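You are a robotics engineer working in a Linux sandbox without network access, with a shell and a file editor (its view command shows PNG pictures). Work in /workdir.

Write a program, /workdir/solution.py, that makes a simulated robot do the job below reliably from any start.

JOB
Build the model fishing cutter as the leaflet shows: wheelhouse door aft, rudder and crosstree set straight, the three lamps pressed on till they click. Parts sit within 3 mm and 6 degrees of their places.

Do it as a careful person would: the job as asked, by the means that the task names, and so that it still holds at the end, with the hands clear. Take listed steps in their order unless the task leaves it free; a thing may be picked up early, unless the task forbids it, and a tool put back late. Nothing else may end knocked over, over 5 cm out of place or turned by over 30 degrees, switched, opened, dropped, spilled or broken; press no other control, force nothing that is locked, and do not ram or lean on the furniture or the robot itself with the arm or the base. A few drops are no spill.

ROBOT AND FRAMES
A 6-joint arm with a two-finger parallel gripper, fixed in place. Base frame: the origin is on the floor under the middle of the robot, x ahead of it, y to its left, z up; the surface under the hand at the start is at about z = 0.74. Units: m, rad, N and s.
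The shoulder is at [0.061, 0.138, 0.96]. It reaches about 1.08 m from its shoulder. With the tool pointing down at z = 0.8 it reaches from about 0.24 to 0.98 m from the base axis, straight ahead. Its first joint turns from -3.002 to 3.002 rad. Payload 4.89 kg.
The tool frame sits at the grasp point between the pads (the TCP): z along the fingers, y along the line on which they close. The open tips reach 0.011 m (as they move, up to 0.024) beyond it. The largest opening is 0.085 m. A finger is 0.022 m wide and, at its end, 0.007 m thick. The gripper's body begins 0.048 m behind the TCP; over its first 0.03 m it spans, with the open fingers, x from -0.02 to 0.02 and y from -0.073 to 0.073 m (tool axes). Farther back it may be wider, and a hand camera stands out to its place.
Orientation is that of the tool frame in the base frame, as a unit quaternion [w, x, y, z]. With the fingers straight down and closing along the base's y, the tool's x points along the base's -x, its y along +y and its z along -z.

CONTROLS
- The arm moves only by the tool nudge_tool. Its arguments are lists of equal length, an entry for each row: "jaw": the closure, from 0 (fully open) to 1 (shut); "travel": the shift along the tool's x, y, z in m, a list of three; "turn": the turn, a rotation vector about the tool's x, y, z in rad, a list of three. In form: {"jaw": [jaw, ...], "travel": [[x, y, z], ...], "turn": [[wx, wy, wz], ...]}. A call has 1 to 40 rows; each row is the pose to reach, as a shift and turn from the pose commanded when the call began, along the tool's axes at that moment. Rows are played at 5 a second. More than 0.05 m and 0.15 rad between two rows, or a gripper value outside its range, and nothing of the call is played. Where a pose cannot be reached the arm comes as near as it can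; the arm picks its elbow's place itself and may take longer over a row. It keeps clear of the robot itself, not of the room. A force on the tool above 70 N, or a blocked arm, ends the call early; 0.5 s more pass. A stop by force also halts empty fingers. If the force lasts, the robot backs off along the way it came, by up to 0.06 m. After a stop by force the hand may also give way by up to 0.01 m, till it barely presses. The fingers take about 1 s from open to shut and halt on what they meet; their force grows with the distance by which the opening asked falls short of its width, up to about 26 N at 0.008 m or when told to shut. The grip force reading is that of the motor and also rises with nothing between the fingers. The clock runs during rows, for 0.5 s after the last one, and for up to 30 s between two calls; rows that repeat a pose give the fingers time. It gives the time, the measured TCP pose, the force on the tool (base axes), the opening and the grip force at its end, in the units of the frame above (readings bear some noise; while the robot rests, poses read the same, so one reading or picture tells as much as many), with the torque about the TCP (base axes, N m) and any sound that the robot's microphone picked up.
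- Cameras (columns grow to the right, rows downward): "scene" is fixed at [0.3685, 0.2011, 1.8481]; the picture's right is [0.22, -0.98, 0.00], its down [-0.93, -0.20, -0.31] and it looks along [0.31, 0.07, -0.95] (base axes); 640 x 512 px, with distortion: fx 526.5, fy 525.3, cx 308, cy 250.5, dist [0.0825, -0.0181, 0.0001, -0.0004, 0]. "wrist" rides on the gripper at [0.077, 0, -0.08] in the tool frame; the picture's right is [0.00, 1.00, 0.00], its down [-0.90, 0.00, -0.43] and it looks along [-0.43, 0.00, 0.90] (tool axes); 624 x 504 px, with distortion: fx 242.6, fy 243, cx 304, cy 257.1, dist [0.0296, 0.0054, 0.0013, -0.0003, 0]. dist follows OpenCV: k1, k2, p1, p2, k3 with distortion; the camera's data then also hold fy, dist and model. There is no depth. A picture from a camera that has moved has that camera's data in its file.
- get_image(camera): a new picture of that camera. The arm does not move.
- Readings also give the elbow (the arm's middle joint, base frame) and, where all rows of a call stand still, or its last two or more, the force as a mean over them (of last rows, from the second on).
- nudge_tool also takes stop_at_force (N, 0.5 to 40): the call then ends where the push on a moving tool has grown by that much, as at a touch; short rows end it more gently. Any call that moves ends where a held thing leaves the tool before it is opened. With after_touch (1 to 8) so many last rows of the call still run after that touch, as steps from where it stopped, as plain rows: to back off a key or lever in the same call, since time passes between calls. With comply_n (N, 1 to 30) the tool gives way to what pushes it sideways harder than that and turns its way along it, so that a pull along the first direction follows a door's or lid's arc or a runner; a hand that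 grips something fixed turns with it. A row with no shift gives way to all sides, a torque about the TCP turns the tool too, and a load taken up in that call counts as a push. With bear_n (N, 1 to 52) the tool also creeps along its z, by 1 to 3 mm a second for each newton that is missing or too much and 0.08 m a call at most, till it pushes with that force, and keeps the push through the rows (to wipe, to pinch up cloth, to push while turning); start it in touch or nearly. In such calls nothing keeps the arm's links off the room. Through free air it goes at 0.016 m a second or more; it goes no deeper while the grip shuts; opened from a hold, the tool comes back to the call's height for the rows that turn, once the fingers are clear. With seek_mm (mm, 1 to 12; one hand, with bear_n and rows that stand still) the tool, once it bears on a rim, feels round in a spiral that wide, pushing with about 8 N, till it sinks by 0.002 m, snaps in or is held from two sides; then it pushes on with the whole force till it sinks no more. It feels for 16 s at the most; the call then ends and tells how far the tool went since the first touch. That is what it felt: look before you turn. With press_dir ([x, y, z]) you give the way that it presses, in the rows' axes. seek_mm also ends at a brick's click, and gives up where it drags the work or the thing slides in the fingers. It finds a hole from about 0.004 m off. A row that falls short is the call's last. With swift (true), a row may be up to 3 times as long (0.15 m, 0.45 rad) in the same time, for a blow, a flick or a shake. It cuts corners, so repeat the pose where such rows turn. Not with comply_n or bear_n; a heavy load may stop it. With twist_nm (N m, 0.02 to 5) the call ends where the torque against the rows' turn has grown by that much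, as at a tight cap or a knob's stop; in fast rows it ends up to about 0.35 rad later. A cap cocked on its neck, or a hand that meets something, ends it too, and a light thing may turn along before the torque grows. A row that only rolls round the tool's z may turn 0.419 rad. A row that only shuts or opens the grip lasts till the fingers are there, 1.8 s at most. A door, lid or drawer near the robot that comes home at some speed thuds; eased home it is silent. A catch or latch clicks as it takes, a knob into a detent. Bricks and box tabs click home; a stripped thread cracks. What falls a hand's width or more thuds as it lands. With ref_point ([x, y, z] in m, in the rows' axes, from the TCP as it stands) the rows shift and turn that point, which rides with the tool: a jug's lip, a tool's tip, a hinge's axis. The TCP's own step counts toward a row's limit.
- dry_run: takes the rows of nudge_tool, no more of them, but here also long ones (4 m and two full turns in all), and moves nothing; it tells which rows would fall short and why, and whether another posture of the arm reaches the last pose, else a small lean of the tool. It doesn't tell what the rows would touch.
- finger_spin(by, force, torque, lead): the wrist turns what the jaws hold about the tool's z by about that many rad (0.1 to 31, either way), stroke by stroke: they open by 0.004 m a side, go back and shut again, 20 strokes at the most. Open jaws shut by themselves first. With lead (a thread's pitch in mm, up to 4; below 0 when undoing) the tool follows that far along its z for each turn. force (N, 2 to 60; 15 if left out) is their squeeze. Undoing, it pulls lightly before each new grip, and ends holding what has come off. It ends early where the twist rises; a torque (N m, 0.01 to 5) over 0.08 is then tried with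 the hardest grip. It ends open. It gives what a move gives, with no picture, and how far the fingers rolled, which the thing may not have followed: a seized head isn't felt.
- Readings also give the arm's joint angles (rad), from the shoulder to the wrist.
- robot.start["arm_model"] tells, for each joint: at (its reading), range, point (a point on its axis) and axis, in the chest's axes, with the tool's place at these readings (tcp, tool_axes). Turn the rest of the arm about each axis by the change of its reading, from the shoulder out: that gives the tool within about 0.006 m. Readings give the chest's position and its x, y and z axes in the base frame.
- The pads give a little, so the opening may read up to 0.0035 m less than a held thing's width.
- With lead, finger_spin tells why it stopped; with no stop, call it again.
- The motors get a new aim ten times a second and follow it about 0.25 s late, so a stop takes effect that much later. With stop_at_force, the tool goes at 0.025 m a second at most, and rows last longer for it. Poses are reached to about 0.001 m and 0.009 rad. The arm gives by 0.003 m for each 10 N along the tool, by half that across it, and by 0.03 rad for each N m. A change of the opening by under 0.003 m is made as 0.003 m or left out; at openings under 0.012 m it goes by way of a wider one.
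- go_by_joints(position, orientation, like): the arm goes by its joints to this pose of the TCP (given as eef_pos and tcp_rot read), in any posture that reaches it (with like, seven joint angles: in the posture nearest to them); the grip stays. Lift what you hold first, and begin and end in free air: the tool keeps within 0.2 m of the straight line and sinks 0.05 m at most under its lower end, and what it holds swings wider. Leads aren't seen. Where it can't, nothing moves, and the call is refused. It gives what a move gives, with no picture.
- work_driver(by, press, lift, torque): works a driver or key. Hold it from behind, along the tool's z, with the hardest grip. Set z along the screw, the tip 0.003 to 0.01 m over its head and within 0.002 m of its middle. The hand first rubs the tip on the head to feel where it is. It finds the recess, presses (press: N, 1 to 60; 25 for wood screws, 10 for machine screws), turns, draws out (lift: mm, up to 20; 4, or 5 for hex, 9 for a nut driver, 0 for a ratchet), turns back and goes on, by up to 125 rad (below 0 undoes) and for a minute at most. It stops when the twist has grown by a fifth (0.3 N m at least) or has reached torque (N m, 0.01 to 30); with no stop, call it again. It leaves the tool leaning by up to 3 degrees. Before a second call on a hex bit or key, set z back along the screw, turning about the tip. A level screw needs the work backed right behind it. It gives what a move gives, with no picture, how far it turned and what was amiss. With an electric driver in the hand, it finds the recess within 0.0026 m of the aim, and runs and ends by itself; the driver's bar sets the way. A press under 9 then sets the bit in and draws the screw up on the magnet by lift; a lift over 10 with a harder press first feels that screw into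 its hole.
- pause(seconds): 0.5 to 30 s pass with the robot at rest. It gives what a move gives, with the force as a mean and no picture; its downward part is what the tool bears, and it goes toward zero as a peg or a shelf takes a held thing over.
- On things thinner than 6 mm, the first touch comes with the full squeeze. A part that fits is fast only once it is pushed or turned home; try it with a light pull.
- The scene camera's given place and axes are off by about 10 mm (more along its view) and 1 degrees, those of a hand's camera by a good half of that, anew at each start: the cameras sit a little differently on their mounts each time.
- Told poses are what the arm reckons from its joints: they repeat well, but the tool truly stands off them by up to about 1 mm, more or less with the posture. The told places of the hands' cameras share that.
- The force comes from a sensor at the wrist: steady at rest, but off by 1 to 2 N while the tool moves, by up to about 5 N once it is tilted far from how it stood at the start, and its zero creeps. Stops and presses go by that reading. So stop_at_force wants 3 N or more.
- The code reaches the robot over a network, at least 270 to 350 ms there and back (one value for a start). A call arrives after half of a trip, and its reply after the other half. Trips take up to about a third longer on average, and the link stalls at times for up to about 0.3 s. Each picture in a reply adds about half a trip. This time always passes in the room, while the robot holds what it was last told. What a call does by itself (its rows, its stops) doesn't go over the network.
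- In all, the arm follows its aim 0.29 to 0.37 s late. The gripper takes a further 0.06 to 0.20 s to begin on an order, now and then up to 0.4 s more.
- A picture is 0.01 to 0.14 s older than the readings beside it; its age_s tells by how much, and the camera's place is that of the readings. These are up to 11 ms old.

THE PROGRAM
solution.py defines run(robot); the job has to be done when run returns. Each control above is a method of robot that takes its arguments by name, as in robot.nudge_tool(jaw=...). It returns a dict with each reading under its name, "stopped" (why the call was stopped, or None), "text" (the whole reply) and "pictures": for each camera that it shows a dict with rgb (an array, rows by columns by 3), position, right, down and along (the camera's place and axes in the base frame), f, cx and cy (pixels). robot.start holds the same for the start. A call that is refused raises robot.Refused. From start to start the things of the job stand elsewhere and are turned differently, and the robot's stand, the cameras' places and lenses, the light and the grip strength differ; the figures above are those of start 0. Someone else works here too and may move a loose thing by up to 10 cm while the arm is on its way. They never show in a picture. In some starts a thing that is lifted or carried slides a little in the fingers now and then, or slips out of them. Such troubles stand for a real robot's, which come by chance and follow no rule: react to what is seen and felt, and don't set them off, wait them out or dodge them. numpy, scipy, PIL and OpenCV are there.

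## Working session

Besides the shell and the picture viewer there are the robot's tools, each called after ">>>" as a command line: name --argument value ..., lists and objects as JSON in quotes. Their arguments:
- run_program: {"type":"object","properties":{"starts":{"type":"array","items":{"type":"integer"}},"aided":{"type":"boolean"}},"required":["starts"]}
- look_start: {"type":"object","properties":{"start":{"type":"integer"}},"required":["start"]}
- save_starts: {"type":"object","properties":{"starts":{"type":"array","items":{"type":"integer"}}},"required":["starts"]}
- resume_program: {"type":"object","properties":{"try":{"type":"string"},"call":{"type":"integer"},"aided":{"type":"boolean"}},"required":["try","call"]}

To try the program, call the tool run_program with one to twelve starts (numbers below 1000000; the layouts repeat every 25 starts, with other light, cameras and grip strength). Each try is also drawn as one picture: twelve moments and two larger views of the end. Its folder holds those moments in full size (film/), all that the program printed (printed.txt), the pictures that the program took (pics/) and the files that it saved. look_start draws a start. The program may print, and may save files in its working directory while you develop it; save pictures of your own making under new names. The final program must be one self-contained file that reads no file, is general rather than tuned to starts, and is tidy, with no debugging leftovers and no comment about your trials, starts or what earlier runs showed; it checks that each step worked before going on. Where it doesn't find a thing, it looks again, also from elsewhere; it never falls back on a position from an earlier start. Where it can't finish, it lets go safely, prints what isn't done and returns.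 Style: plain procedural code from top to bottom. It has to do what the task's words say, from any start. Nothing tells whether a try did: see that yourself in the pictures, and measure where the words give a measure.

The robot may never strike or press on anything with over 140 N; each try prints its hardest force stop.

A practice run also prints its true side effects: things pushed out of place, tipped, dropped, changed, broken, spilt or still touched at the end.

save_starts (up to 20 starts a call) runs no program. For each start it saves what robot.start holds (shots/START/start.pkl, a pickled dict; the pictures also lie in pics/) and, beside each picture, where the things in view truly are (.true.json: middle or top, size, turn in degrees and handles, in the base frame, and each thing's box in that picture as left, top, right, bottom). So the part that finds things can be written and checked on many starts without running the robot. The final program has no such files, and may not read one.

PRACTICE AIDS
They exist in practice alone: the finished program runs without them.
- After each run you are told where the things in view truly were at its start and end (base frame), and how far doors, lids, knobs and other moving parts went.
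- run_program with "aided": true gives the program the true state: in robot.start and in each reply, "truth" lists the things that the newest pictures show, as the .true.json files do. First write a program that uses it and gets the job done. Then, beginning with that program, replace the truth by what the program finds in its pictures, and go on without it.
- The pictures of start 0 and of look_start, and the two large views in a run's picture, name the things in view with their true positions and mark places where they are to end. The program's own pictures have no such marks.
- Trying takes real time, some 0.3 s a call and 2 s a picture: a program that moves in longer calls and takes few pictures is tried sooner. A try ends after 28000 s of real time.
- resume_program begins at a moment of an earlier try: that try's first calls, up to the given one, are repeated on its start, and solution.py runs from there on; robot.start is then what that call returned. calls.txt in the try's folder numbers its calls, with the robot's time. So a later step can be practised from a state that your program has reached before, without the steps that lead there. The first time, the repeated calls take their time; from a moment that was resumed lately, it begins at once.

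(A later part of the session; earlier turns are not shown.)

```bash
def calibrate(views, guess):
    """Finds the hull's pose and the camera's true seat on the hand from views at several rolls of the hand."""
    hull, camera = thing("plain hull", guess), state["camera"]
    samples = paint(hull)
    for view in views:
        explain(view)
    for along, turn in itertools.product((0, 20, -20), turns(2)):
        camera["pose"] = CAMERA_MOUNT @ pose((0, 0, along))
        seen = [climb([view], samples, guess @ turn, FLAT * (20, 20, 0, 0, 0, 0.1))[1] for view in views]
        slopes = np.vstack([np.c_[np.eye(2), -view["hand"][:2, :2]] for view in views])
        x, y, dx, dy = np.linalg.lstsq(slopes, np.concatenate([T[:2, 3] for T in seen]), rcond=None)[0]
        hull["pose"] = pose((x, y, state["table"]), (0, 0, np.angle(sum(np.exp(1j * heading(T)) for T in seen))))
        camera["pose"] = shifted(camera["pose"], (dx, dy, 0))
        share = fit(views, [hull], [(camera, MOUNT_PLAY), (hull, (15, 15, 1, 0, 0, 0.1))], (24, 20, 16, 12, 10, 8, 6, 4, 3, 2))[0]
        log("  calibrate", round(share, 2), np.round([dx, dy]))  # DEV
        if share > FOUND:
            return hull["pose"]
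    camera["pose"] = CAMERA_MOUNT
    return None
EOF
cat > p6_survey.py <<'EOF'

# ---------------------------------------------------------------- looking over the table


def polar(bearing, radius, z):
    return state["shoulder"] * (1, 1, 0) + (radius * np.cos(bearing), radius * np.sin(bearing), z)


def free_width():
    return None if state["held"] else FULL_WIDTH


def look_over(turn):
    """Views of the whole table. Each further turn takes them from other places."""
    bearings = [b for b in np.radians(np.arange(-150, 150, 2)) if inside_table(polar(b, 700, 0)) > 0] or [-1, 1]
    near, far = ((570, 0), (830, 1.5)) if turn % 2 == 0 else ((620, -2.6), (850, -1.5))
    views = []
    for (radius, roll), shares in ((near, (0.83, 0.5, 0.17)), (far, (0.15, 0.38, 0.62, 0.85))):
        for share in shares:
            point = polar(np.interp(share, (0, 1), (bearings[0], bearings[-1])) + 0.04 * turn, radius, state["table"] + 295)
            go(drawn_in(hand_at(point + UP * 110 * bool(state["held"]), -UP, roll)), free_width())
            views.append(look())
    return views


def facing(target, pointing, roll, distance):
    """A hand pose from which the camera has the target in the open part of its picture."""
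    T = hand_at(target, pointing, roll)
    for _ in range(3):
        T = hand_at(target - T[:3, :3] @ carry(CAMERA_MOUNT, (0, -0.15 * distance, distance)), pointing, roll)
    return drawn_in(T)


def look_round(target, distance=260):
    """Views of one place from four sides."""
    held, points, views = state["held"], obstacles(), []
    body = hand_with(free_width() or state["width"], held, held and held["pose"])
    out = unit((target - state["shoulder"]) * (1, 1, 0))
    left = np.cross(UP, out)
    for roll, tilt in ((2.5, 0 * out), (0.8, 0.45 * left), (-0.8, 0.45 * out), (-2.5, -0.45 * left)):
        for farther in range(0, 200, 30):
            T = facing(target, tilt - UP, roll, distance + farther)
            if reachable(T) and clearance(T, body, points) > 25 and over_table(T, body) > 70:
                go(T, free_width())
                views.append(look())
                break
    return views


def take_stock(views):
    """Checks the things on the table against the views, and looks in them for those that are lost."""
    for item in known():
        showing = best_views(views, item, 3) if item["on"] is None and item["kind"] != "leaflet" else []
        if showing:
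            last = item["pose"]
            share = np.mean(fit(showing, [item] + riders(item), [(item, FLAT * (2, 2, 0, 0, 0, 0.05))]))
            log(" stock", item["kind"], len(showing), round(share, 2))  # DEV
            if share < SEEN:
                item.update(pose=last, lost=True)
    for item in sorted(state["kit"].values(), key=lambda item: (item["kind"] != "hull", -item["shape"]["radius"])):
        if item["lost"] and (item["kind"] == "hull" or not state["kit"]["hull"]["lost"]):
            locate(views, item)


def search(wanted, views=()):
    """Looks till the wanted things are found: round the place where one was last, then all over the table."""
    views = list(views)
    for turn in range(4):
        missing = [item for item in wanted if is_lost(item)]
        if not missing:
            return
        if turn == 0 and not views:
            views = look_round(np.r_[where(missing[0])[:2, 3], state["table"] + 40], 300)
        elif turn > 0:
            views = views[-11:] + look_over(turn - 1 + (len(views) > 4))
        take_stock(views)
    missing = [item["kind"] for item in wanted if is_lost(item)]
    if missing:
        raise GiveUp("not found: " + ", ".join(missing))


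def survey():
    """Finds the hull, trues the camera on it, and then finds everything else."""
    hull, leaflet, rack = (state["kit"][name] for name in ("hull", "leaflet", "rack"))
    scene = make_view(state["robot"].start["pictures"]["scene"])
    balance([scene])
    outline_table([scene])
    for turn in range(3):
        views = look_over(turn)
        state["gain"] *= balance(views)
        outline_table(views)
        for item in (hull, leaflet, rack):
            for view in views:
                explain(view)
            found = guesses(views, item, [np.eye(4)])
            item.update(pose=found[0][1] if found else item["pose"], lost=not found)
        around = [] if hull["lost"] else look_round(carry(hull["pose"], (0, 0, 82)))
        hull["lost"] = leaflet["lost"] = rack["lost"] = True
        place = calibrate(around, hull["pose"]) if len(around) > 2 else None
        if place is not None:
            views += around
            hull.update(pose=place, lost=False)
            fit(views, [hull], [(state["camera"], MOUNT_PLAY), (hull, (5, 5, 1, 0, 0, 0.05))], (3, 2, 1.5, 1.5))
            state["table"] = hull["pose"][2, 3]
            log(" hull", six(hull["pose"]), "camera", six(inverse(CAMERA_MOUNT) @ state["camera"]["pose"]), state["gain"])  # DEV
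            outline_table(views)
            return search(list(state["kit"].values()), views)
    raise GiveUp("not found: hull")
EOF
cat > p7_build.py <<'EOF'

# ---------------------------------------------------------------- taking and fitting one part

IN_HAND, SLID = np.array([1.2, 0.3, 0.5, 0.01, 0.02, 0.01]), np.array([4, 0.3, 4, 0.02, 0.15, 0.02])
ON_SEAT, HULL_PLAY = np.array([1.5, 1.5, 1, 0.025, 0.025, 0.06]), (1.5, 1.5, 0.5, 0, 0, 0.006)


def is_round(item):
    return len(ALIKE[item["kind"]]) > 4


def step_of(item):
    name = next(name for name, other in state["kit"].items() if other is item)
    _, carrier, at, depth = next(step for step in STEPS if step[0] == name)
    return state["kit"][carrier], at, depth


def seat_of(item):
    """Where the part belongs, in the axes of what carries it."""
    carrier, at, _ = step_of(item)
    twist = heading(state["kit"]["hull"]["pose"]) - heading(where(carrier))
    return pose(at, (0, 0, twist * is_round(carrier)))


def places_for(item):
    """Poses off the table at which a part may be: on its way onto its seat, or in the rack."""
    carrier, _, depth = step_of(item)
    places = [shifted(where(carrier) @ seat_of(item), UP * rise) for rise in (0, depth)]
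    return places + [where(state["kit"]["rack"]) @ T for kind, T in RACKED.items() if kind == item["kind"]]


def off_seat(item):
    """How far the part is from its seat: sideways, upward, in tilt and in heading."""
    misses = [inverse(where(step_of(item)[0]) @ seat_of(item)) @ where(item) @ S for S in ALIKE[item["kind"]]]
    miss = min(misses, key=lambda T: length(turn_of(T)))
    return length(miss[:2, 3]), miss[2, 3], np.arccos(min(miss[2, 2], 1)), abs(heading(miss)) * (not is_round(item))


def attach(item, carrier):
    item.update(pose=inverse(where(carrier)) @ where(item) if carrier else where(item), on=carrier)


def lose(item, why):
    item.update(pose=where(item), on=None, lost=True)
    raise Mishap(why)


def check_base(view, base):
    """Trues the hull's or the rack's pose on a near view. Returns whether it is still there."""
    last = base["pose"]
    share = fit([view], [base], [(base, HULL_PLAY)], (7, 5, 3, 2, 1.5))[0]
    if share < 0.6:
        base["pose"] = last
        share = refit([view], base, FLAT * (6, 6, 0, 0, 0, 0.04), 8)
    log("  base", base["kind"], round(share, 2), six(inverse(last) @ base["pose"]))  # DEV
    if share < 0.5:
        base.update(pose=last, lost=True)
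    return not base["lost"]


def base_of(item):
    return item if item["on"] is None else base_of(item["on"])


def take(item, plan):
    """Looks at the part from near by and grips it."""
    width = min(plan["width"] + OPEN_TO_TAKE, FULL_WIDTH)
    if not go(backed(where(item) @ plan["hand"], STAND_OFF), width):
        raise Mishap("the hand did not reach the part")
    view, expected, last = look(), where(item), item["pose"]
    if item["on"] and not check_base(view, base_of(item)):
        raise Mishap("what the part stands on has moved")
    resting = item["on"] is None and carry(last, item["shape"]["corners"])[:, 2].min() < state["table"] + 3
    spread = np.array([3, 3, 0.3, 0, 0, 0.1]) if resting else ON_SEAT
    share = refit([view], item, spread, 1)
    if share < 0.6:
        item["pose"] = last
        share = refit([view], item, 2 * spread, 10)
    log("  close", item["kind"], round(share, 2), six(inverse(last) @ item["pose"])); draw(view, [item], "close")  # DEV
    if share < SEEN:
        item["pose"] = last
        lose(item, f"the {item['kind']} is not where it was")
    change = inverse(expected @ plan["hand"]) @ where(item) @ plan["hand"]
    if length(change[:3, 3]) > 6 or length(turn_of(change)) > 0.2:
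        raise Mishap(f"the {item['kind']} has shifted")
    grasp = where(item) @ plan["hand"]
    slide(backed(grasp, 22), 20)
    slide(grasp, 4, stop_at_force=6)
    if length(grasp[:3, 3] - state["hand"][:3, 3]) < 3:
        set_width(0)
        if abs(state["width"] - plan["width"] + 0.5) < 3:
            hold, off = inverse(plan["hand"]), carry(inverse(state["hand"]), grasp[:3, 3])
            item.update(pose=shifted(hold, off * (1, 0, 1)), on="hand")
            state.update(held=item, grip=state["width"])
            return
        set_width(width)
    slide(backed(grasp, STAND_OFF), 12)
    item["fell"] = True
    lose(item, f"the fingers missed the {item['kind']}")


def lift(item, carrier):
    """Draws the part off what carried it, or up from the table."""
    rise = 35 if carrier is None or carrier["kind"] == "rack" else step_of(item)[2] + 15
    way = UP if carrier is None else where(item)[:3, 2] * np.sign(where(item)[2, 2])
    slide(drawn_in(shifted(state["hand"], way * rise)), 8 if carrier is None else 4)


def sight(item, carrier):
    """Sees how the part lies in the fingers and where its seat is. Returns whether the hull is still there."""
    view, last = look(), item["pose"]
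    if carrier and not check_base(view, base_of(carrier)):
        return False
    if carrier and carrier["on"]:
        share = refit([view], carrier, ON_SEAT * (1 if "mast" in carrier["kind"] else 0.4), 1, (5, 3, 2, 1.5))
        log("  carrier", carrier["kind"], round(share, 2), six(carrier["pose"]))  # DEV
    share = refit([view], item, IN_HAND, 1, (5, 3, 2, 1.5))
    near, moved = item["pose"], length(carry(item["pose"], item["shape"]["middle"]) - carry(last, item["shape"]["middle"]))
    log("  hover", item["kind"], round(share, 2), six(item["pose"] @ inverse(last)), round(moved, 1))  # DEV
    if share < 0.55 or moved > 1.5:
        item["pose"] = last
        wide = refit([view], item, SLID, 20)
        log("  slid?", round(wide, 2), six(item["pose"] @ inverse(last)))  # DEV
        if wide < share + 0.06:
            item["pose"] = near
    draw(view, [item] + [carrier] * bool(carrier), "hover")  # DEV
    return True


def above(item, goal):
    """How far the held part's lower end is from its place at the goal, along the base axes."""
    foot = np.array([0, 0, 0 if goal[2, 2] > 0 else item["shape"]["corners"][:, 2].max()])
    return carry(where(item), foot) - carry(goal, foot)


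def lower(item, goal, depth, force):
    """Lowers the held part till it bears with the force: slowly at the seat's mouth and at its bottom."""
    off = above(item, goal)
    level, levels = off[2], []
    while level > -4 - force / 2:
        level -= 1 if level < 6 or abs(level - depth) < 5 else 3.5
        levels.append(level)
    sideways = off * (1, 1, 0) * (off[2] > depth + 1)
    play([shifted(state["hand"], UP * (level - off[2]) - sideways) for level in levels or [off[2]]], stop_at_force=force)
    log("  lowered", above(item, goal), force, state["sounds"])  # DEV
    return above(item, goal)[2]


def push_home(item, goal, depth):
    """Lowers the part into its seat, feeling for the way in if it lands on the rim. Returns whether it went in."""
    is_lamp, state["sounds"] = "lamp" in item["kind"], ""
    enough = 5 if is_lamp else min(depth / 2, 3)
    height = lower(item, goal, depth, 4)
    for _ in range(2):
        if height > enough:
            play([state["hand"]] * 2, bear_n=8, seek_mm=3, press_dir=(-state["hand"][2, :3]).tolist())
            log("  sought", above(item, goal))  # DEV
            height = above(item, goal)[2]
            if enough < height < depth - 1.5:
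                height = lower(item, goal, depth, 4)
    if is_lamp and height <= enough and "click" not in state["sounds"]:
        lower(item, goal, depth, 25)
    item["clicked"] = "click" in state["sounds"]
    return height <= enough


def let_go(item, carrier, goal):
    """Opens the fingers, backs off and sees how the part has come to rest."""
    state["held"] = None
    item.update(pose=goal, on=None)
    attach(item, carrier)
    set_width(state["grip"] + OPEN_TO_LEAVE)
    slide(backed(state["hand"], STAND_OFF), 10)
    view, last = look(), item["pose"]
    if carrier and not check_base(view, base_of(carrier)):
        raise Mishap("the hull has moved")
    share = refit([view], item, ON_SEAT if carrier else FLAT * (3, 3, 0, 0, 0, 0.1), 1, (5, 3, 2, 1.5))
    log("  placed", item["kind"], round(share, 2), six(inverse(last) @ item["pose"])); draw(view, [item], "placed")  # DEV
    if share < SEEN:
        item.update(pose=last, fell=True)
        lose(item, f"the {item['kind']} did not stay")


def put(item, carrier, seat, depth):
    """Brings the held part to a pose on the carrier, or on the table, and leaves it there. Returns whether it did."""

    def goal():
        return where(carrier) @ seat if carrier else seat

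    def hand_for(rise):
        return shifted(goal(), UP * rise) @ inverse(item["pose"])

    for attempt in range(4):
        if carrier and is_lost(carrier):
            search([carrier])
        if not reachable(hand_for(depth + 8)) or clearance(hand_for(0), hand_with(state["width"]), obstacles()) < -1:
            return False
        if length(hand_for(depth + 8)[:3, 3] - state["hand"][:3, 3]) > 25:
            go(drawn_in(hand_for(depth + 33)))
        slide(hand_for(depth + 8), 12)
        if not sight(item, carrier):
            continue
        slide(hand_for(depth + 4), 4)
        if push_home(item, goal(), depth) if depth else lower(item, goal(), 0, 4) < 6:
            let_go(item, carrier, goal())
            return True
        slide(shifted(state["hand"], UP * max(depth + 8 - above(item, goal())[2], 5)), 4)
    return False


def set_aside(item):
    """Puts the held part down: back in the rack, or on a free spot of the table."""
    hand, rack = inverse(item["pose"]), state["kit"]["rack"]
    if item["kind"] in RACKED and put(item, rack, RACKED[item["kind"]], 22):
        return
    spots, points = free_spots(item, 3), obstacles()
    for rest in sorted(rests(item["kind"]), key=lambda T: -T[2, 2]):
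        places = upright_holds(np.vstack([T @ np.array(ALIKE[item["kind"]]) for T in on_table(spots, rest)]), hand)
        place = best_end(places, hand, state["grip"], OPEN_TO_LEAVE, 20, points)[1]
        if place is not None and put(item, None, place, 0):
            return
    spot = hand_at(np.r_[spots[0], state["table"]], -UP, 0)
    body = hand_with(state["width"], item, item["pose"])
    go(shifted(spot, UP * (40 - over_table(spot, body))))
    slide(shifted(state["hand"], -UP * 50), 2, stop_at_force=4)
    item.update(pose=where(item), on=None, lost=True, fell=True)
    state["held"] = None
    set_width(state["grip"] + 2 * OPEN_TO_TAKE)
    slide(backed(state["hand"], 70), 12)


def press(item):
    """Presses a lamp down with the shut fingertips."""
    top, points = carry(where(item), (0, 0, 23.3)), obstacles(item)
    out = unit((top - state["shoulder"]) * (1, 1, 0))
    for tilt, roll in itertools.product((0, 0.2, 0.4, 0.6), (0, 0.8, -0.8, 1.6, -1.6)):
        T = backed(hand_at(top, tilt * out - UP, roll), tip_reach(0))
        if reachable(shifted(T, UP * 30)) and clearance(shifted(T, -UP * 3), hand_with(0), points) > 1.5:
            go(shifted(T, UP * 30), 0)
            slide(shifted(T, UP * 10), 10)
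            state["sounds"] = ""
            slide(shifted(T, -UP * 22), 1, stop_at_force=35)
            log("  pressed", state["hand"][:3, 3] - T[:3, 3], state["sounds"])  # DEV
            item["clicked"] = "click" in state["sounds"]
            slide(shifted(T, UP * 30), 8)
            return


def fit_part(item):
    """Brings one part to its seat, and begins anew after each mishap."""
    carrier, _, depth = step_of(item)
    nudged = pressed = 0
    for attempt in range(12):
        log("==", item["kind"], "attempt", attempt); snapshot(item)  # DEV
        try:
            search([carrier, item])
            sideways, height, tilt, twist = off_seat(item)
            engaged = sideways < 4 and tilt < 0.15 and -4 < height < depth - 1
            log("  off seat", np.round([sideways, height, tilt, twist], 2), item["clicked"])  # DEV
            if engaged:
                attach(item, carrier)
            if engaged and "lamp" in item["kind"]:
                if item["clicked"] or pressed > 1 and height < 1.5:
                    return
                pressed += 1
                press(item)
                continue
            if engaged and sideways < 2.8 and abs(height) < 2.5 and tilt < 0.09 and twist < 0.06:
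                return
            plan = plan_hold(item, [where(carrier) @ seat_of(item)], depth, 12)
            direct, plan = plan is not None, plan or plan_regrip(item)
            log_plan(item, plan, direct)  # DEV
            if plan is None:
                item["fell"] = True
                lose(item, f"there is no room to grip the {item['kind']}")
            seat, stood_on = inverse(where(carrier)) @ plan["end"], item["on"]
            take(item, plan)
            if direct and engaged and nudged < 2:
                nudged += 1
                slide(shifted(where(carrier) @ seat, UP * max(height, 1)) @ inverse(item["pose"]), 2, stop_at_force=10)
                push_home(item, where(carrier) @ seat, depth)
                let_go(item, carrier, where(carrier) @ seat)
                continue
            lift(item, stood_on)
            if not (put(item, carrier, seat, depth) if direct else put(item, None, plan["end"], 0)):
                set_aside(item)
        except Mishap as mishap:
            log("!! mishap:", mishap)  # DEV
            slide(drawn_in(shifted(state["hand"], UP * 30)), 10)
    raise GiveUp(f"the {item['kind']} would not go in its place")


# ---------------------------------------------------------------- the job


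def inspect():
    """Looks at the finished boat from all sides, and returns the names of the parts that are not as they should be."""
    hull, wrong = state["kit"]["hull"], []
    views = look_round(carry(hull["pose"], (-120, 0, 130)), 230) + look_round(carry(hull["pose"], (80, 0, 130)), 230)
    fit(views, [hull], [(hull, HULL_PLAY)])
    for name, *_ in STEPS:
        item = state["kit"][name]
        last, showing = item["pose"], best_views(views, item, 4)
        share = refit(showing, item, ON_SEAT, 1, (5, 3, 2, 1.5)) if showing else 1
        if share < 0.55:
            item["pose"] = last
            share = refit(showing, item, ON_SEAT * (1, 1, 1, 1, 1, 4), 10)
        sideways, height, tilt, twist = off_seat(item)
        log(" inspect", name, len(showing), round(share, 2), np.round([sideways, height, tilt, twist], 2))  # DEV
        if share < 0.3:
            item.update(pose=where(item["on"]) @ last, on=None, lost=True, fell=True)
        if share < 0.3 or sideways > 2.8 or abs(height) > 2.5 or tilt > 0.09 or twist > 0.07:
            wrong.append(name)
    return wrong


def begin(robot):
    kit = {name: thing(name, np.eye(4)) for name in ("hull", "leaflet", "rack")}
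    kit.update({name: thing(name.replace("upper ", ""), np.eye(4)) for name, *_ in STEPS})
    for name, item in kit.items():
        item.update(dict(pose=RACKED[name], on=kit["rack"]) if name in RACKED else dict(lost=True))
    state.update(robot=robot, kit=kit, camera=thing("camera", CAMERA_MOUNT, "hand"), table=740.0, gain=np.ones(3, np.float32),
                 shoulder=np.array(robot.start["chest position"]) * 1000 + (60, 0, 0), offset=np.zeros(3),
                 held=None, jaw=0.0, sounds="")
    note(robot.start)


def run(robot):
    robot = counting(robot)  # DEV
    begin(robot)
    open_steps, reason = [step[0] for step in STEPS], "it is not as it should be"
    try:
        if restore(open_steps):  # DEV
            pass  # DEV
        else:  # DEV
            survey()  # DEDENT
        for _ in range(3):
            while open_steps:
                fit_part(state["kit"][open_steps[0]])
                open_steps.pop(0)
            open_steps = inspect()
            if not open_steps:
                break
    except (GiveUp, Mishap, robot.Refused) as error:
        reason = str(error)
    try:
        if state["held"]:
            set_aside(state["held"])
        go(drawn_in(shifted(state["hand"], UP * max(0, state["table"] + 330 - state["hand"][2, 3]))))
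    except (GiveUp, Mishap, robot.Refused) as error:
        print(f"Could not draw back: {error}.")
    print(f"Not done ({reason}): {', '.join(open_steps)}." if open_steps else "The cutter is built.")
    report()  # DEV
EOF
cat > p9_dev.py <<'EOF'

# DEV ------------------------------------------------------------
import pickle, time, os
np.set_printoptions(precision=2, suppress=True, linewidth=220)
DEV = dict(calls=0, t=0, notes=[], file=None, t0=time.time())
RESUME = None
def log(*a):
    if DEV["file"] is None: DEV["file"] = open("log.txt", "w")
    print("%4d %4.0f" % (DEV["calls"], DEV["t"]), *a, file=DEV["file"], flush=True)
    if str(a[0]).startswith("!!"): DEV["notes"].append(" ".join(map(str, (DEV["calls"],) + a)))
def log_play(reply, end, n, options):
    DEV["t"] = reply["time"]
    log("   play", n, {k: v for k, v in options.items() if k != "press_dir"} or "", (state["hand"][:3, 3] - end[:3, 3]).round(1), np.round(reply["ft_force"], 1), round(state["width"], 1), reply["stopped"] or "",
        [l for l in reply["text"].splitlines() if "heard" in l] or "", reply.get("heard") or "")
def log_plan(item, plan, direct):
    log("  plan", direct, plan and (round(plan["cost"], 2), plan["width"], "lean", np.degrees([lean(where(item) @ plan["hand"]), lean(plan["end"] @ plan["hand"])]).round(), six(where(item))), "cpu", round(time.time() - DEV["t0"]))
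def keep(view, picture):
    view["n"] = DEV["calls"]; view["raw"] = picture["rgb"]
    pickle.dump(dict(view={k: view[k] for k in ("raw", "hand", "lens", "dist")}, state=frozen()), open("v%04d.pkl" % view["n"], "wb"))
def frozen():
    names = {id(t): n for n, t in state["kit"].items()}
    d = {k: v for k, v in state.items() if k not in ("robot", "kit", "camera", "held")}
    d["camera"] = state["camera"]["pose"]; d["held"] = names.get(id(state["held"]))
    d["kit"] = {n: dict({k: v for k, v in t.items() if k not in ("shape", "on")}, on=names.get(id(t["on"]), t["on"])) for n, t in state["kit"].items()}
    return d
def thaw(d):
    kit = {n: dict(t, shape=SHAPES[t["kind"]]) for n, t in d["kit"].items()}
    for t in kit.values(): t["on"] = kit.get(t["on"], t["on"])
    state.update({k: v for k, v in d.items() if k not in ("kit", "camera", "held")}, kit=kit, camera=thing("camera", d["camera"], "hand"), held=kit.get(d["held"]))
def snapshot(item):
    pickle.dump(dict(state=frozen(), name=[n for n, t in state["kit"].items() if t is item][0], calls=DEV["calls"]), open("s%04d.pkl" % DEV["calls"], "wb"))
def restore(open_steps):
    if RESUME is None: return False
    d = pickle.loads(RESUME); thaw(d["state"]); DEV["calls"] = d["calls"]; note(state["robot"].start)
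    del open_steps[:open_steps.index(d["name"])]
    return True
def draw(view, shown, name, k=2):
    im = cv2.resize(view["raw"], None, fx=k, fy=k, interpolation=cv2.INTER_CUBIC).copy()
    for t in shown:
        e = outline(view, t, known()); o, w = snap(view, e, 2)
        for p, a, b in zip(e["uv"], o, w):
            q = (p + 0.5) * k - 0.5
            cv2.circle(im, (int(q[0] * 8), int(q[1] * 8)), 7, (0, 0, 255) if (b > 0 and abs(a) < 1) else (255, 0, 255), -1, cv2.LINE_AA, 3)
    cv2.imwrite("o%04d_%s_%s.jpg" % (view["n"], name, shown[0]["kind"].replace(" ", "_")), im[:, :, ::-1])
def six(T): return np.r_[T[:3, 3], np.degrees(turn_of(T))].round(2)
class counting:
    def __init__(self, robot): self.robot = robot
    def __getattr__(self, name):
        a = getattr(self.robot, name)
        if name in ("nudge_tool", "get_image", "pause", "go_by_joints", "dry_run"): DEV["calls"] += 1
        return a
def report():
    print("; ".join(DEV["notes"])[-900:]); print("calls", DEV["calls"], "sim", round(DEV["t"]), "real", round(time.time() - DEV["t0"]))
    pickle.dump(frozen(), open("end.pkl", "wb"))
EOF
sed -i 's/^from scipy.spatial import ConvexHull/from scipy.spatial import ConvexHull, KDTree/' p0_head.py
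sed -i 's/^CAMERA_MOUNT = \(.*\)$/CAMERA_MOUNT = \1\nMOUNT_PLAY = (8, 6, 12, 0.012, 0.012, 0.012)/' p3_arm.py
cat > mk.py <<'EOF'
import sys,re
P=['p0_head.py','p1_models.py','p2_see.py','p3_arm.py','p5_find.py','p6_survey.py','p4_plan.py','p7_build.py']
src='\n'.join(open('/workdir/dev/'+f).read() for f in P)
if 'final' in sys.argv:
    out=[]
    for l in src.splitlines():
        if l.endswith('# DEV'): continue
        if l.endswith('# DEDENT'): l=l[4:-10]
        out.append(l)
    src='\n'.join(out)+'\n'
else:
    src+=open('/workdir/dev/p9_dev.py').read()
    if len(sys.argv)>1 and sys.argv[1].endswith('.pkl'): src+='RESUME = %r\n'%open(sys.argv[1],'rb').read()
if __name__=='__main__': open('/workdir/solution.py','w').write(src); compile(src,'s','exec'); print(len(src.splitlines()),'lines')
EOF
cat > h.py <<'EOF'
import os
os.environ['OMP_NUM_THREADS']='1'; os.environ['OPENBLAS_NUM_THREADS']='1'
import pickle, sys, time, json, glob
_a=sys.argv; sys.argv=['x']; sys.path.insert(0,'/workdir/dev'); import mk; sys.argv=_a
open('/tmp/core.py','w').write(mk.src)
exec(compile(mk.src,'/tmp/core.py','exec'))
cv2.setNumThreads(1)
from geo import sheet
def log(*a):
    if VERBOSE or not str(a[0]).startswith('   '): print(*a,flush=True)
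VERBOSE=bool(os.environ.get('V'))
NAMES={'cutter hull':'hull','engine casing':'casing','wheelhouse':'wheelhouse','wheelhouse roof':'roof','funnel':'funnel','fish hatch':'hatch','lifebuoy':'lifebuoy','fish box':'box','capstan':'capstan','main mast':'main mast','crosstree':'crosstree','mizzen mast':'mizzen mast','danish flag':'flag','rudder':'rudder','red side lamp':'red lamp','green side lamp':'green lamp'}
def as_view(v,width=85.2):
    return dict(raw=v['raw'],rgb=np.float32(v['raw'])*state['gain'],hand=v['hand'],lens=v['lens'],dist=v['dist'],camera=state['camera'],fingers=[dict(shape=shape(finger_solids(width,0.8)),pose=np.eye(4),on='hand')])
def loadv(f):
    d=pickle.load(open(f,'rb')); thaw(d['state']); return as_view(d['view'],state['width'])
def overlay(v,shown,k=3,pad=15,box=None,reach=2):
    E=[outline(v,t,all_but(*shown)+shown) for t in shown]
    uv=np.vstack([e['uv'] for e in E]+[np.zeros((0,2))])
    if box is None:
        if len(uv)==0: uv=np.array([[100,100.]])
        lo=np.maximum(uv.min(0)-pad,0).astype(int); hi=(uv.max(0)+pad).astype(int)
    else: lo,hi=np.array(box[:2]),np.array(box[2:])
    im=cv2.resize(v['raw'][lo[1]:hi[1],lo[0]:hi[0]],None,fx=k,fy=k,interpolation=cv2.INTER_CUBIC).copy()
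    for e in E:
        o,w=snap(v,e,reach)
        for p,a,b in zip(e['uv'],o,w):
            q=(p-lo+0.5)*k-0.5
            cv2.circle(im,(int(q[0]*8),int(q[1]*8)),8,(0,0,255) if (b>0 and abs(a)<1) else (255,0,255),-1,cv2.LINE_AA,3)
    return im
EOF
cat > t6.py <<'EOF'
exec(open('h.py').read())
class R: pass
for s in map(int,sys.argv[1:]):
    d=pickle.load(open('/workdir/runs/009_start%d/survey.pkl'%s,'rb')); r=R(); r.start=d['start']; state.clear(); begin(r)
    def look_over(turn):
        if turn: raise GiveUp('again')
        return [as_view(v) for v in d['views'][:7]]
    def look_round(*a): return [as_view(v) for v in d['views'][7:]]
    out=[]
    def log(*a):
        if a[0]==' locate': out.append('%s %.2f'%(a[1][:6],a[2]))
    t0=time.time()
    try: survey()
    except GiveUp as e: print(e)
    errs=[]
    for t in state['kit'].values():
        m=carry(where(t),t['shape']['middle'])
        tr=[length(np.array(u['centre'][:2])*1000-m[:2]) for u in d['start']['truth'] if NAMES.get(u['name'])==t['kind']]
        if tr and min(tr)>4.5: errs.append((t['kind'],round(min(tr))))
    print(s,round(time.time()-t0),six(state['kit']['leaflet']['pose'])[[0,1,5]],' '.join(out),errs,flush=True)
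    pickle.dump(frozen(),open('/tmp/state%d.pkl'%s,'wb'))
EOF
python t6.py 0 1 2 3 4 5 > /tmp/a.txt 2>&1 & python t6.py 6 7 8 9 10 11 > /tmp/b.txt 2>&1; wait; cat /tmp/a.txt /tmp/b.txt
```

```text
again
0 150 [870.15   0.38 171.89] leafle 0.39 rack 0.73 casing 0.92 roof 0.96 hatch 0.77 wheelh 0.80 crosst 0.20 box 0.89 box 0.93 funnel 0.18 lifebu 0.82 capsta 0.22 green  0.73 red la 0.76 yellow 0.70 [('funnel', 729), ('capstan', 666), ('crosstree', 470)]
1 74 [  438.47 -1033.97   138.21] leafle 0.87 rack 0.81 casing 0.96 roof 0.96 hatch 0.76 wheelh 0.81 crosst 0.91 box 0.95 box 0.89 funnel 0.88 lifebu 0.88 capsta 0.80 green  0.75 red la 0.72 yellow 0.76 []
2 88 [  302.13 -1045.78   132.35] leafle 0.83 rack 0.78 casing 0.89 roof 0.93 hatch 0.80 wheelh 0.88 crosst 0.94 box 0.91 box 0.85 funnel 0.98 lifebu 0.78 capsta 0.74 green  0.68 red la 0.75 yellow 0.81 []
3 81 [ 348.22 -991.06  136.91] leafle 0.79 rack 0.77 casing 0.86 roof 0.98 hatch 0.70 wheelh 0.77 crosst 0.88 box 0.96 box 0.86 funnel 0.94 lifebu 0.90 capsta 0.76 green  0.75 red la 0.72 yellow 0.77 []
4 75 [ 468.2  -934.73  133.32] leafle 0.82 rack 0.81 casing 0.95 roof 0.96 hatch 0.81 wheelh 0.85 crosst 0.89 box 0.96 box 0.95 funnel 0.94 lifebu 0.90 capsta 0.84 green  0.69 red la 0.73 yellow 0.75 []
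5 79 [ 430.77 -969.48  135.34] leafle 0.78 rack 0.83 casing 0.97 roof 0.99 hatch 0.85 wheelh 0.92 crosst 0.89 box 0.98 box 0.95 funnel 0.96 lifebu 0.90 capsta 0.83 green  0.65 red la 0.74 yellow 0.82 []
6 85 [ 396.78 -968.34  136.62] leafle 0.79 rack 0.81 casing 0.94 roof 0.99 hatch 0.72 wheelh 0.86 crosst 0.85 box 0.92 box 0.91 funnel 0.97 lifebu 0.92 capsta 0.82 green  0.67 red la 0.77 yellow 0.80 []
7 78 [  358.32 -1005.19   142.54] leafle 0.64 rack 0.81 casing 0.96 roof 0.97 hatch 0.78 wheelh 0.92 crosst 0.86 box 0.91 box 0.92 funnel 0.96 lifebu 0.98 capsta 0.85 green  0.71 red la 0.79 yellow 0.79 []
8 80 [  261.72 -1050.47   130.63] leafle 0.83 rack 0.77 casing 0.88 roof 0.90 hatch 0.78 wheelh 0.86 crosst 0.81 box 0.94 box 0.86 funnel 0.90 lifebu 0.83 capsta 0.81 green  0.70 red la 0.77 yellow 0.72 []
9 94 [ 383.41 -993.41  137.88] leafle 1.00 rack 0.78 casing 0.89 roof 0.97 hatch 0.74 wheelh 0.81 crosst 0.91 box 0.91 box 0.91 funnel 0.88 lifebu 0.72 capsta 0.76 green  0.68 red la 0.74 yellow 0.74 []
10 84 [  358.44 -1008.2    133.25] leafle 0.68 rack 0.78 casing 0.94 roof 0.96 hatch 0.80 wheelh 0.85 crosst 0.81 box 0.86 box 0.91 funnel 0.93 lifebu 0.91 capsta 0.80 green  0.63 red la 0.78 yellow 0.76 []
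11 81 [ 929.29 -496.85  179.33] leafle 0.72 rack 0.76 casing 0.91 roof 0.98 hatch 0.80 wheelh 0.89 crosst 0.77 box 0.98 box 0.91 funnel 0.96 lifebu 0.93 capsta 0.81 green  0.69 red la 0.70 yellow 0.70 []
```

```bash
cd /workdir/dev; ls -la; wc -l p*.py; cat mk.py; cat p0_head.py
```

```text
total 208
drwxr-xr-x 2 agent agent  4096 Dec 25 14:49 .
drwxr-xr-x 8 agent agent  4096 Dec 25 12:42 ..
-rw-r--r-- 1 agent agent  2468 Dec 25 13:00 ba.py
-rw-r--r-- 1 agent agent  2279 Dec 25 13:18 dv.py
-rw-r--r-- 1 agent agent  5977 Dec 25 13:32 e1.py
-rw-r--r-- 1 agent agent  2179 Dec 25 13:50 e2.py
-rw-r--r-- 1 agent agent  3034 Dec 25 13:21 f_hull.py
-rw-r--r-- 1 agent agent  2764 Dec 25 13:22 f_parts.py
-rw-r--r-- 1 agent agent  2266 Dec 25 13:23 f_rack.py
-rw-r--r-- 1 agent agent  3114 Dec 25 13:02 geo.py
-rw-r--r-- 1 agent agent  1901 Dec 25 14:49 h.py
-rw-r--r-- 1 agent agent  1895 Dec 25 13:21 hull.pkl
-rw-r--r-- 1 agent agent   678 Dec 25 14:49 mk.py
-rw-r--r-- 1 agent agent  4900 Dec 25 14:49 p0_head.py
-rw-r--r-- 1 agent agent  8182 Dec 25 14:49 p1_models.py
-rw-r--r-- 1 agent agent  9823 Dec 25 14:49 p2_see.py
-rw-r--r-- 1 agent agent  9843 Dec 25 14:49 p3_arm.py
-rw-r--r-- 1 agent agent  5867 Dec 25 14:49 p4_plan.py
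-rw-r--r-- 1 agent agent 11253 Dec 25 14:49 p5_find.py
-rw-r--r-- 1 agent agent  4992 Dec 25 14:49 p6_survey.py
-rw-r--r-- 1 agent agent 16139 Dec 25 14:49 p7_build.py
-rw-r--r-- 1 agent agent  3531 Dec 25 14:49 p9_dev.py
-rw-r--r-- 1 agent agent  3829 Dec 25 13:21 pfit.py
-rw-r--r-- 1 agent agent   443 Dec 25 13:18 t1.py
-rw-r--r-- 1 agent agent  1285 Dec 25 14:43 t10.py
-rw-r--r-- 1 agent agent  1113 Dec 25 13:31 t2.py
-rw-r--r-- 1 agent agent  1138 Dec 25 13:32 t3.py
-rw-r--r-- 1 agent agent   485 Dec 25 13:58 t4.py
-rw-r--r-- 1 agent agent   671 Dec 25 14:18 t5.py
-rw-r--r-- 1 agent agent  1000 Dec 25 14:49 t6.py
-rw-r--r-- 1 agent agent   484 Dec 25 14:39 t7.py
-rw-r--r-- 1 agent agent  2195 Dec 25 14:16 t8.py
-rw-r--r-- 1 agent agent   709 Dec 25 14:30 t9.py
-rw-r--r-- 1 agent agent   739 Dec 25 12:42 x1.py
-rw-r--r-- 1 agent agent  2672 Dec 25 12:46 x2.py
-rw-r--r-- 1 agent agent  2046 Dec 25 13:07 x3.py
-rw-r--r-- 1 agent agent   841 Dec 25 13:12 x4.py
-rw-r--r-- 1 agent agent  3343 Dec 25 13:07 xlib.py
  140 p0_head.py
  124 p1_models.py
  210 p2_see.py
  216 p3_arm.py
  117 p4_plan.py
  204 p5_find.py
  108 p6_survey.py
  353 p7_build.py
   54 p9_dev.py
   62 pfit.py
 1588 total
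import sys,re
P=['p0_head.py','p1_models.py','p2_see.py','p3_arm.py','p5_find.py','p6_survey.py','p4_plan.py','p7_build.py']
src='\n'.join(open('/workdir/dev/'+f).read() for f in P)
if 'final' in sys.argv:
    out=[]
    for l in src.splitlines():
        if l.endswith('# DEV'): continue
        if l.endswith('# DEDENT'): l=l[4:-10]
        out.append(l)
    src='\n'.join(out)+'\n'
else:
    src+=open('/workdir/dev/p9_dev.py').read()
    if len(sys.argv)>1 and sys.argv[1].endswith('.pkl'): src+='RESUME = %r\n'%open(sys.argv[1],'rb').read()
if __name__=='__main__': open('/workdir/solution.py','w').write(src); compile(src,'s','exec'); print(len(src.splitlines()),'lines')
"""Builds the model fishing cutter. Lengths are in mm, angles in rad, poses are 4 x 4 matrices."""
import functools
import itertools

import cv2
import numpy as np
from scipy.interpolate import CubicSpline
from scipy.spatial import ConvexHull, KDTree
from scipy.spatial.transform import Rotation

# ---------------------------------------------------------------- poses


def pose(shift=(0, 0, 0), turn=(0, 0, 0)):
    T = np.eye(4)
    T[:3, :3] = cv2.Rodrigues(np.array(turn, float))[0]
    T[:3, 3] = shift
    return T


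def inverse(T):
    return np.linalg.inv(T)


def carry(T, points):
    return np.asarray(points, float) @ T[:3, :3].T + T[:3, 3]


def turn_of(T):
    return Rotation.from_matrix(T[:3, :3]).as_rotvec()


def heading(T):
    return np.arctan2(T[1, 0], T[0, 0])


def wrap(angle):
    return (angle + np.pi) % (2 * np.pi) - np.pi


def length(v):
    return np.linalg.norm(v, axis=-1)


def unit(v):
    return v / (length(v)[..., None] + 1e-12)


def shifted(T, by):
    return pose(by) @ T


# ---------------------------------------------------------------- shapes made of convex solids

FACES = 14
VAGUE = (np.nan, np.nan, np.nan)


def edge(a, b, radius=0.0):
    """Samples along a line: point, direction, and the radius of the tube whose outline they mark."""
    a, b = np.array(a, float), np.array(b, float)
    n = int(np.clip(length(b - a) / 1.5, 1, 24))
    points = a + (b - a) * (np.arange(n)[:, None] + 0.5) / n
    return np.c_[points, np.tile(unit(b - a), (n, 1)), np.full(n, radius)]


def circle(x, y, z, r, radius=0.0):
    a = np.linspace(0, 2 * np.pi, int(np.clip(5 * r, 16, 40)), endpoint=False)
    return np.c_[x + r * np.cos(a), y + r * np.sin(a), z + 0 * a, -np.sin(a), np.cos(a), 0 * a, radius + 0 * a]


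def solid(corners, colour, edges=None):
    corners = np.array(corners, float)
    hull = ConvexHull(corners)
    planes = hull.equations[np.unique(hull.equations.round(3), axis=0, return_index=True)[1]]
    if colour is VAGUE:
        edges = []
    if edges is None:
        on = np.abs(corners @ planes[:, :3].T + planes[:, 3]) < 1e-3
        pairs = itertools.combinations(range(len(corners)), 2)
        edges = [edge(corners[i], corners[j]) for i, j in pairs if np.sum(on[i] & on[j]) > 1]
    planes = np.vstack([planes, np.tile([0, 0, 0, -1e3], (FACES - len(planes), 1))])
    return dict(corners=corners, planes=planes, colour=colour, edges=np.vstack([np.zeros((0, 7))] + edges),
                triangles=corners[hull.simplices])


def block(x0, x1, y0, y1, z0, z1, colour):
    return solid(list(itertools.product((x0, x1), (y0, y1), (z0, z1))), colour)


def slab(x, half_x, half_y, z0, z1, colour):
    return block(x - half_x, x + half_x, -half_y, half_y, z0, z1, colour)


def plate(outline, half_y, colour):
    return solid([(x, y, z) for x, z in outline for y in (-half_y, half_y)], colour)


def rod(x, y, r, z0, z1, colour):
    a = np.arange(12) * np.pi / 6
    corners = [(x + r * np.cos(t), y + r * np.sin(t), z) for t in a for z in (z0, z1)]
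    edges = [circle(x, y, z1, r)]
    if z1 - z0 > 1:
        edges += [circle(x, y, z0, r), edge((x, y, z0), (x, y, z1), r), edge((x, y, z0), (x, y, z1), -r)]
    return solid(corners, colour, edges)


def bore(x, y, r, z, colour=(30, 25, 20)):
    return rod(x, y, r, z - 0.1, z + 0.05, colour)


def tray(x, half_x, half_y, wall, z0, z1, colour):
    return [block(x - half_x, x - half_x + wall, -half_y, half_y, z0, z1, colour),
            block(x + half_x - wall, x + half_x, -half_y, half_y, z0, z1, colour),
            block(x - half_x, x + half_x, -half_y, wall - half_y, z0, z1, colour),
            block(x - half_x, x + half_x, half_y - wall, half_y, z0, z1, colour)]


def shape(solids):
    low = np.array([s["corners"].min(0) for s in solids])
    high = np.array([s["corners"].max(0) for s in solids])
    return dict(solids=solids, planes=np.array([s["planes"] for s in solids]),
                corners=np.vstack([s["corners"] for s in solids]), edges=np.vstack([s["edges"] for s in solids]),
                colours=np.array([s["colour"] for s in solids], float),
                middles=(low + high) / 2, radii=length(high - low) / 2,
                middle=(low.min(0) + high.max(0)) / 2, radius=length(high.max(0) - low.min(0)) / 2)


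def skin(body):
    """Points all over a shape's surface."""
    if "skin" not in body:
        spacing, points = np.clip(body["radius"] / 30, 3, 12), [body["corners"]]
        for a, b, c in np.vstack([s["triangles"] for s in body["solids"]]):
            n = int(max(length(a - b), length(b - c), length(c - a)) / spacing) + 1
            i, j = np.triu_indices(n + 1)
            points.append((np.outer(i, a) + np.outer(j - i, b) + np.outer(n - j, c)) / n)
        points = np.vstack(points)
        body["skin"] = points[np.unique((points / spacing).round(), axis=0, return_index=True)[1]]
    return body["skin"]
```

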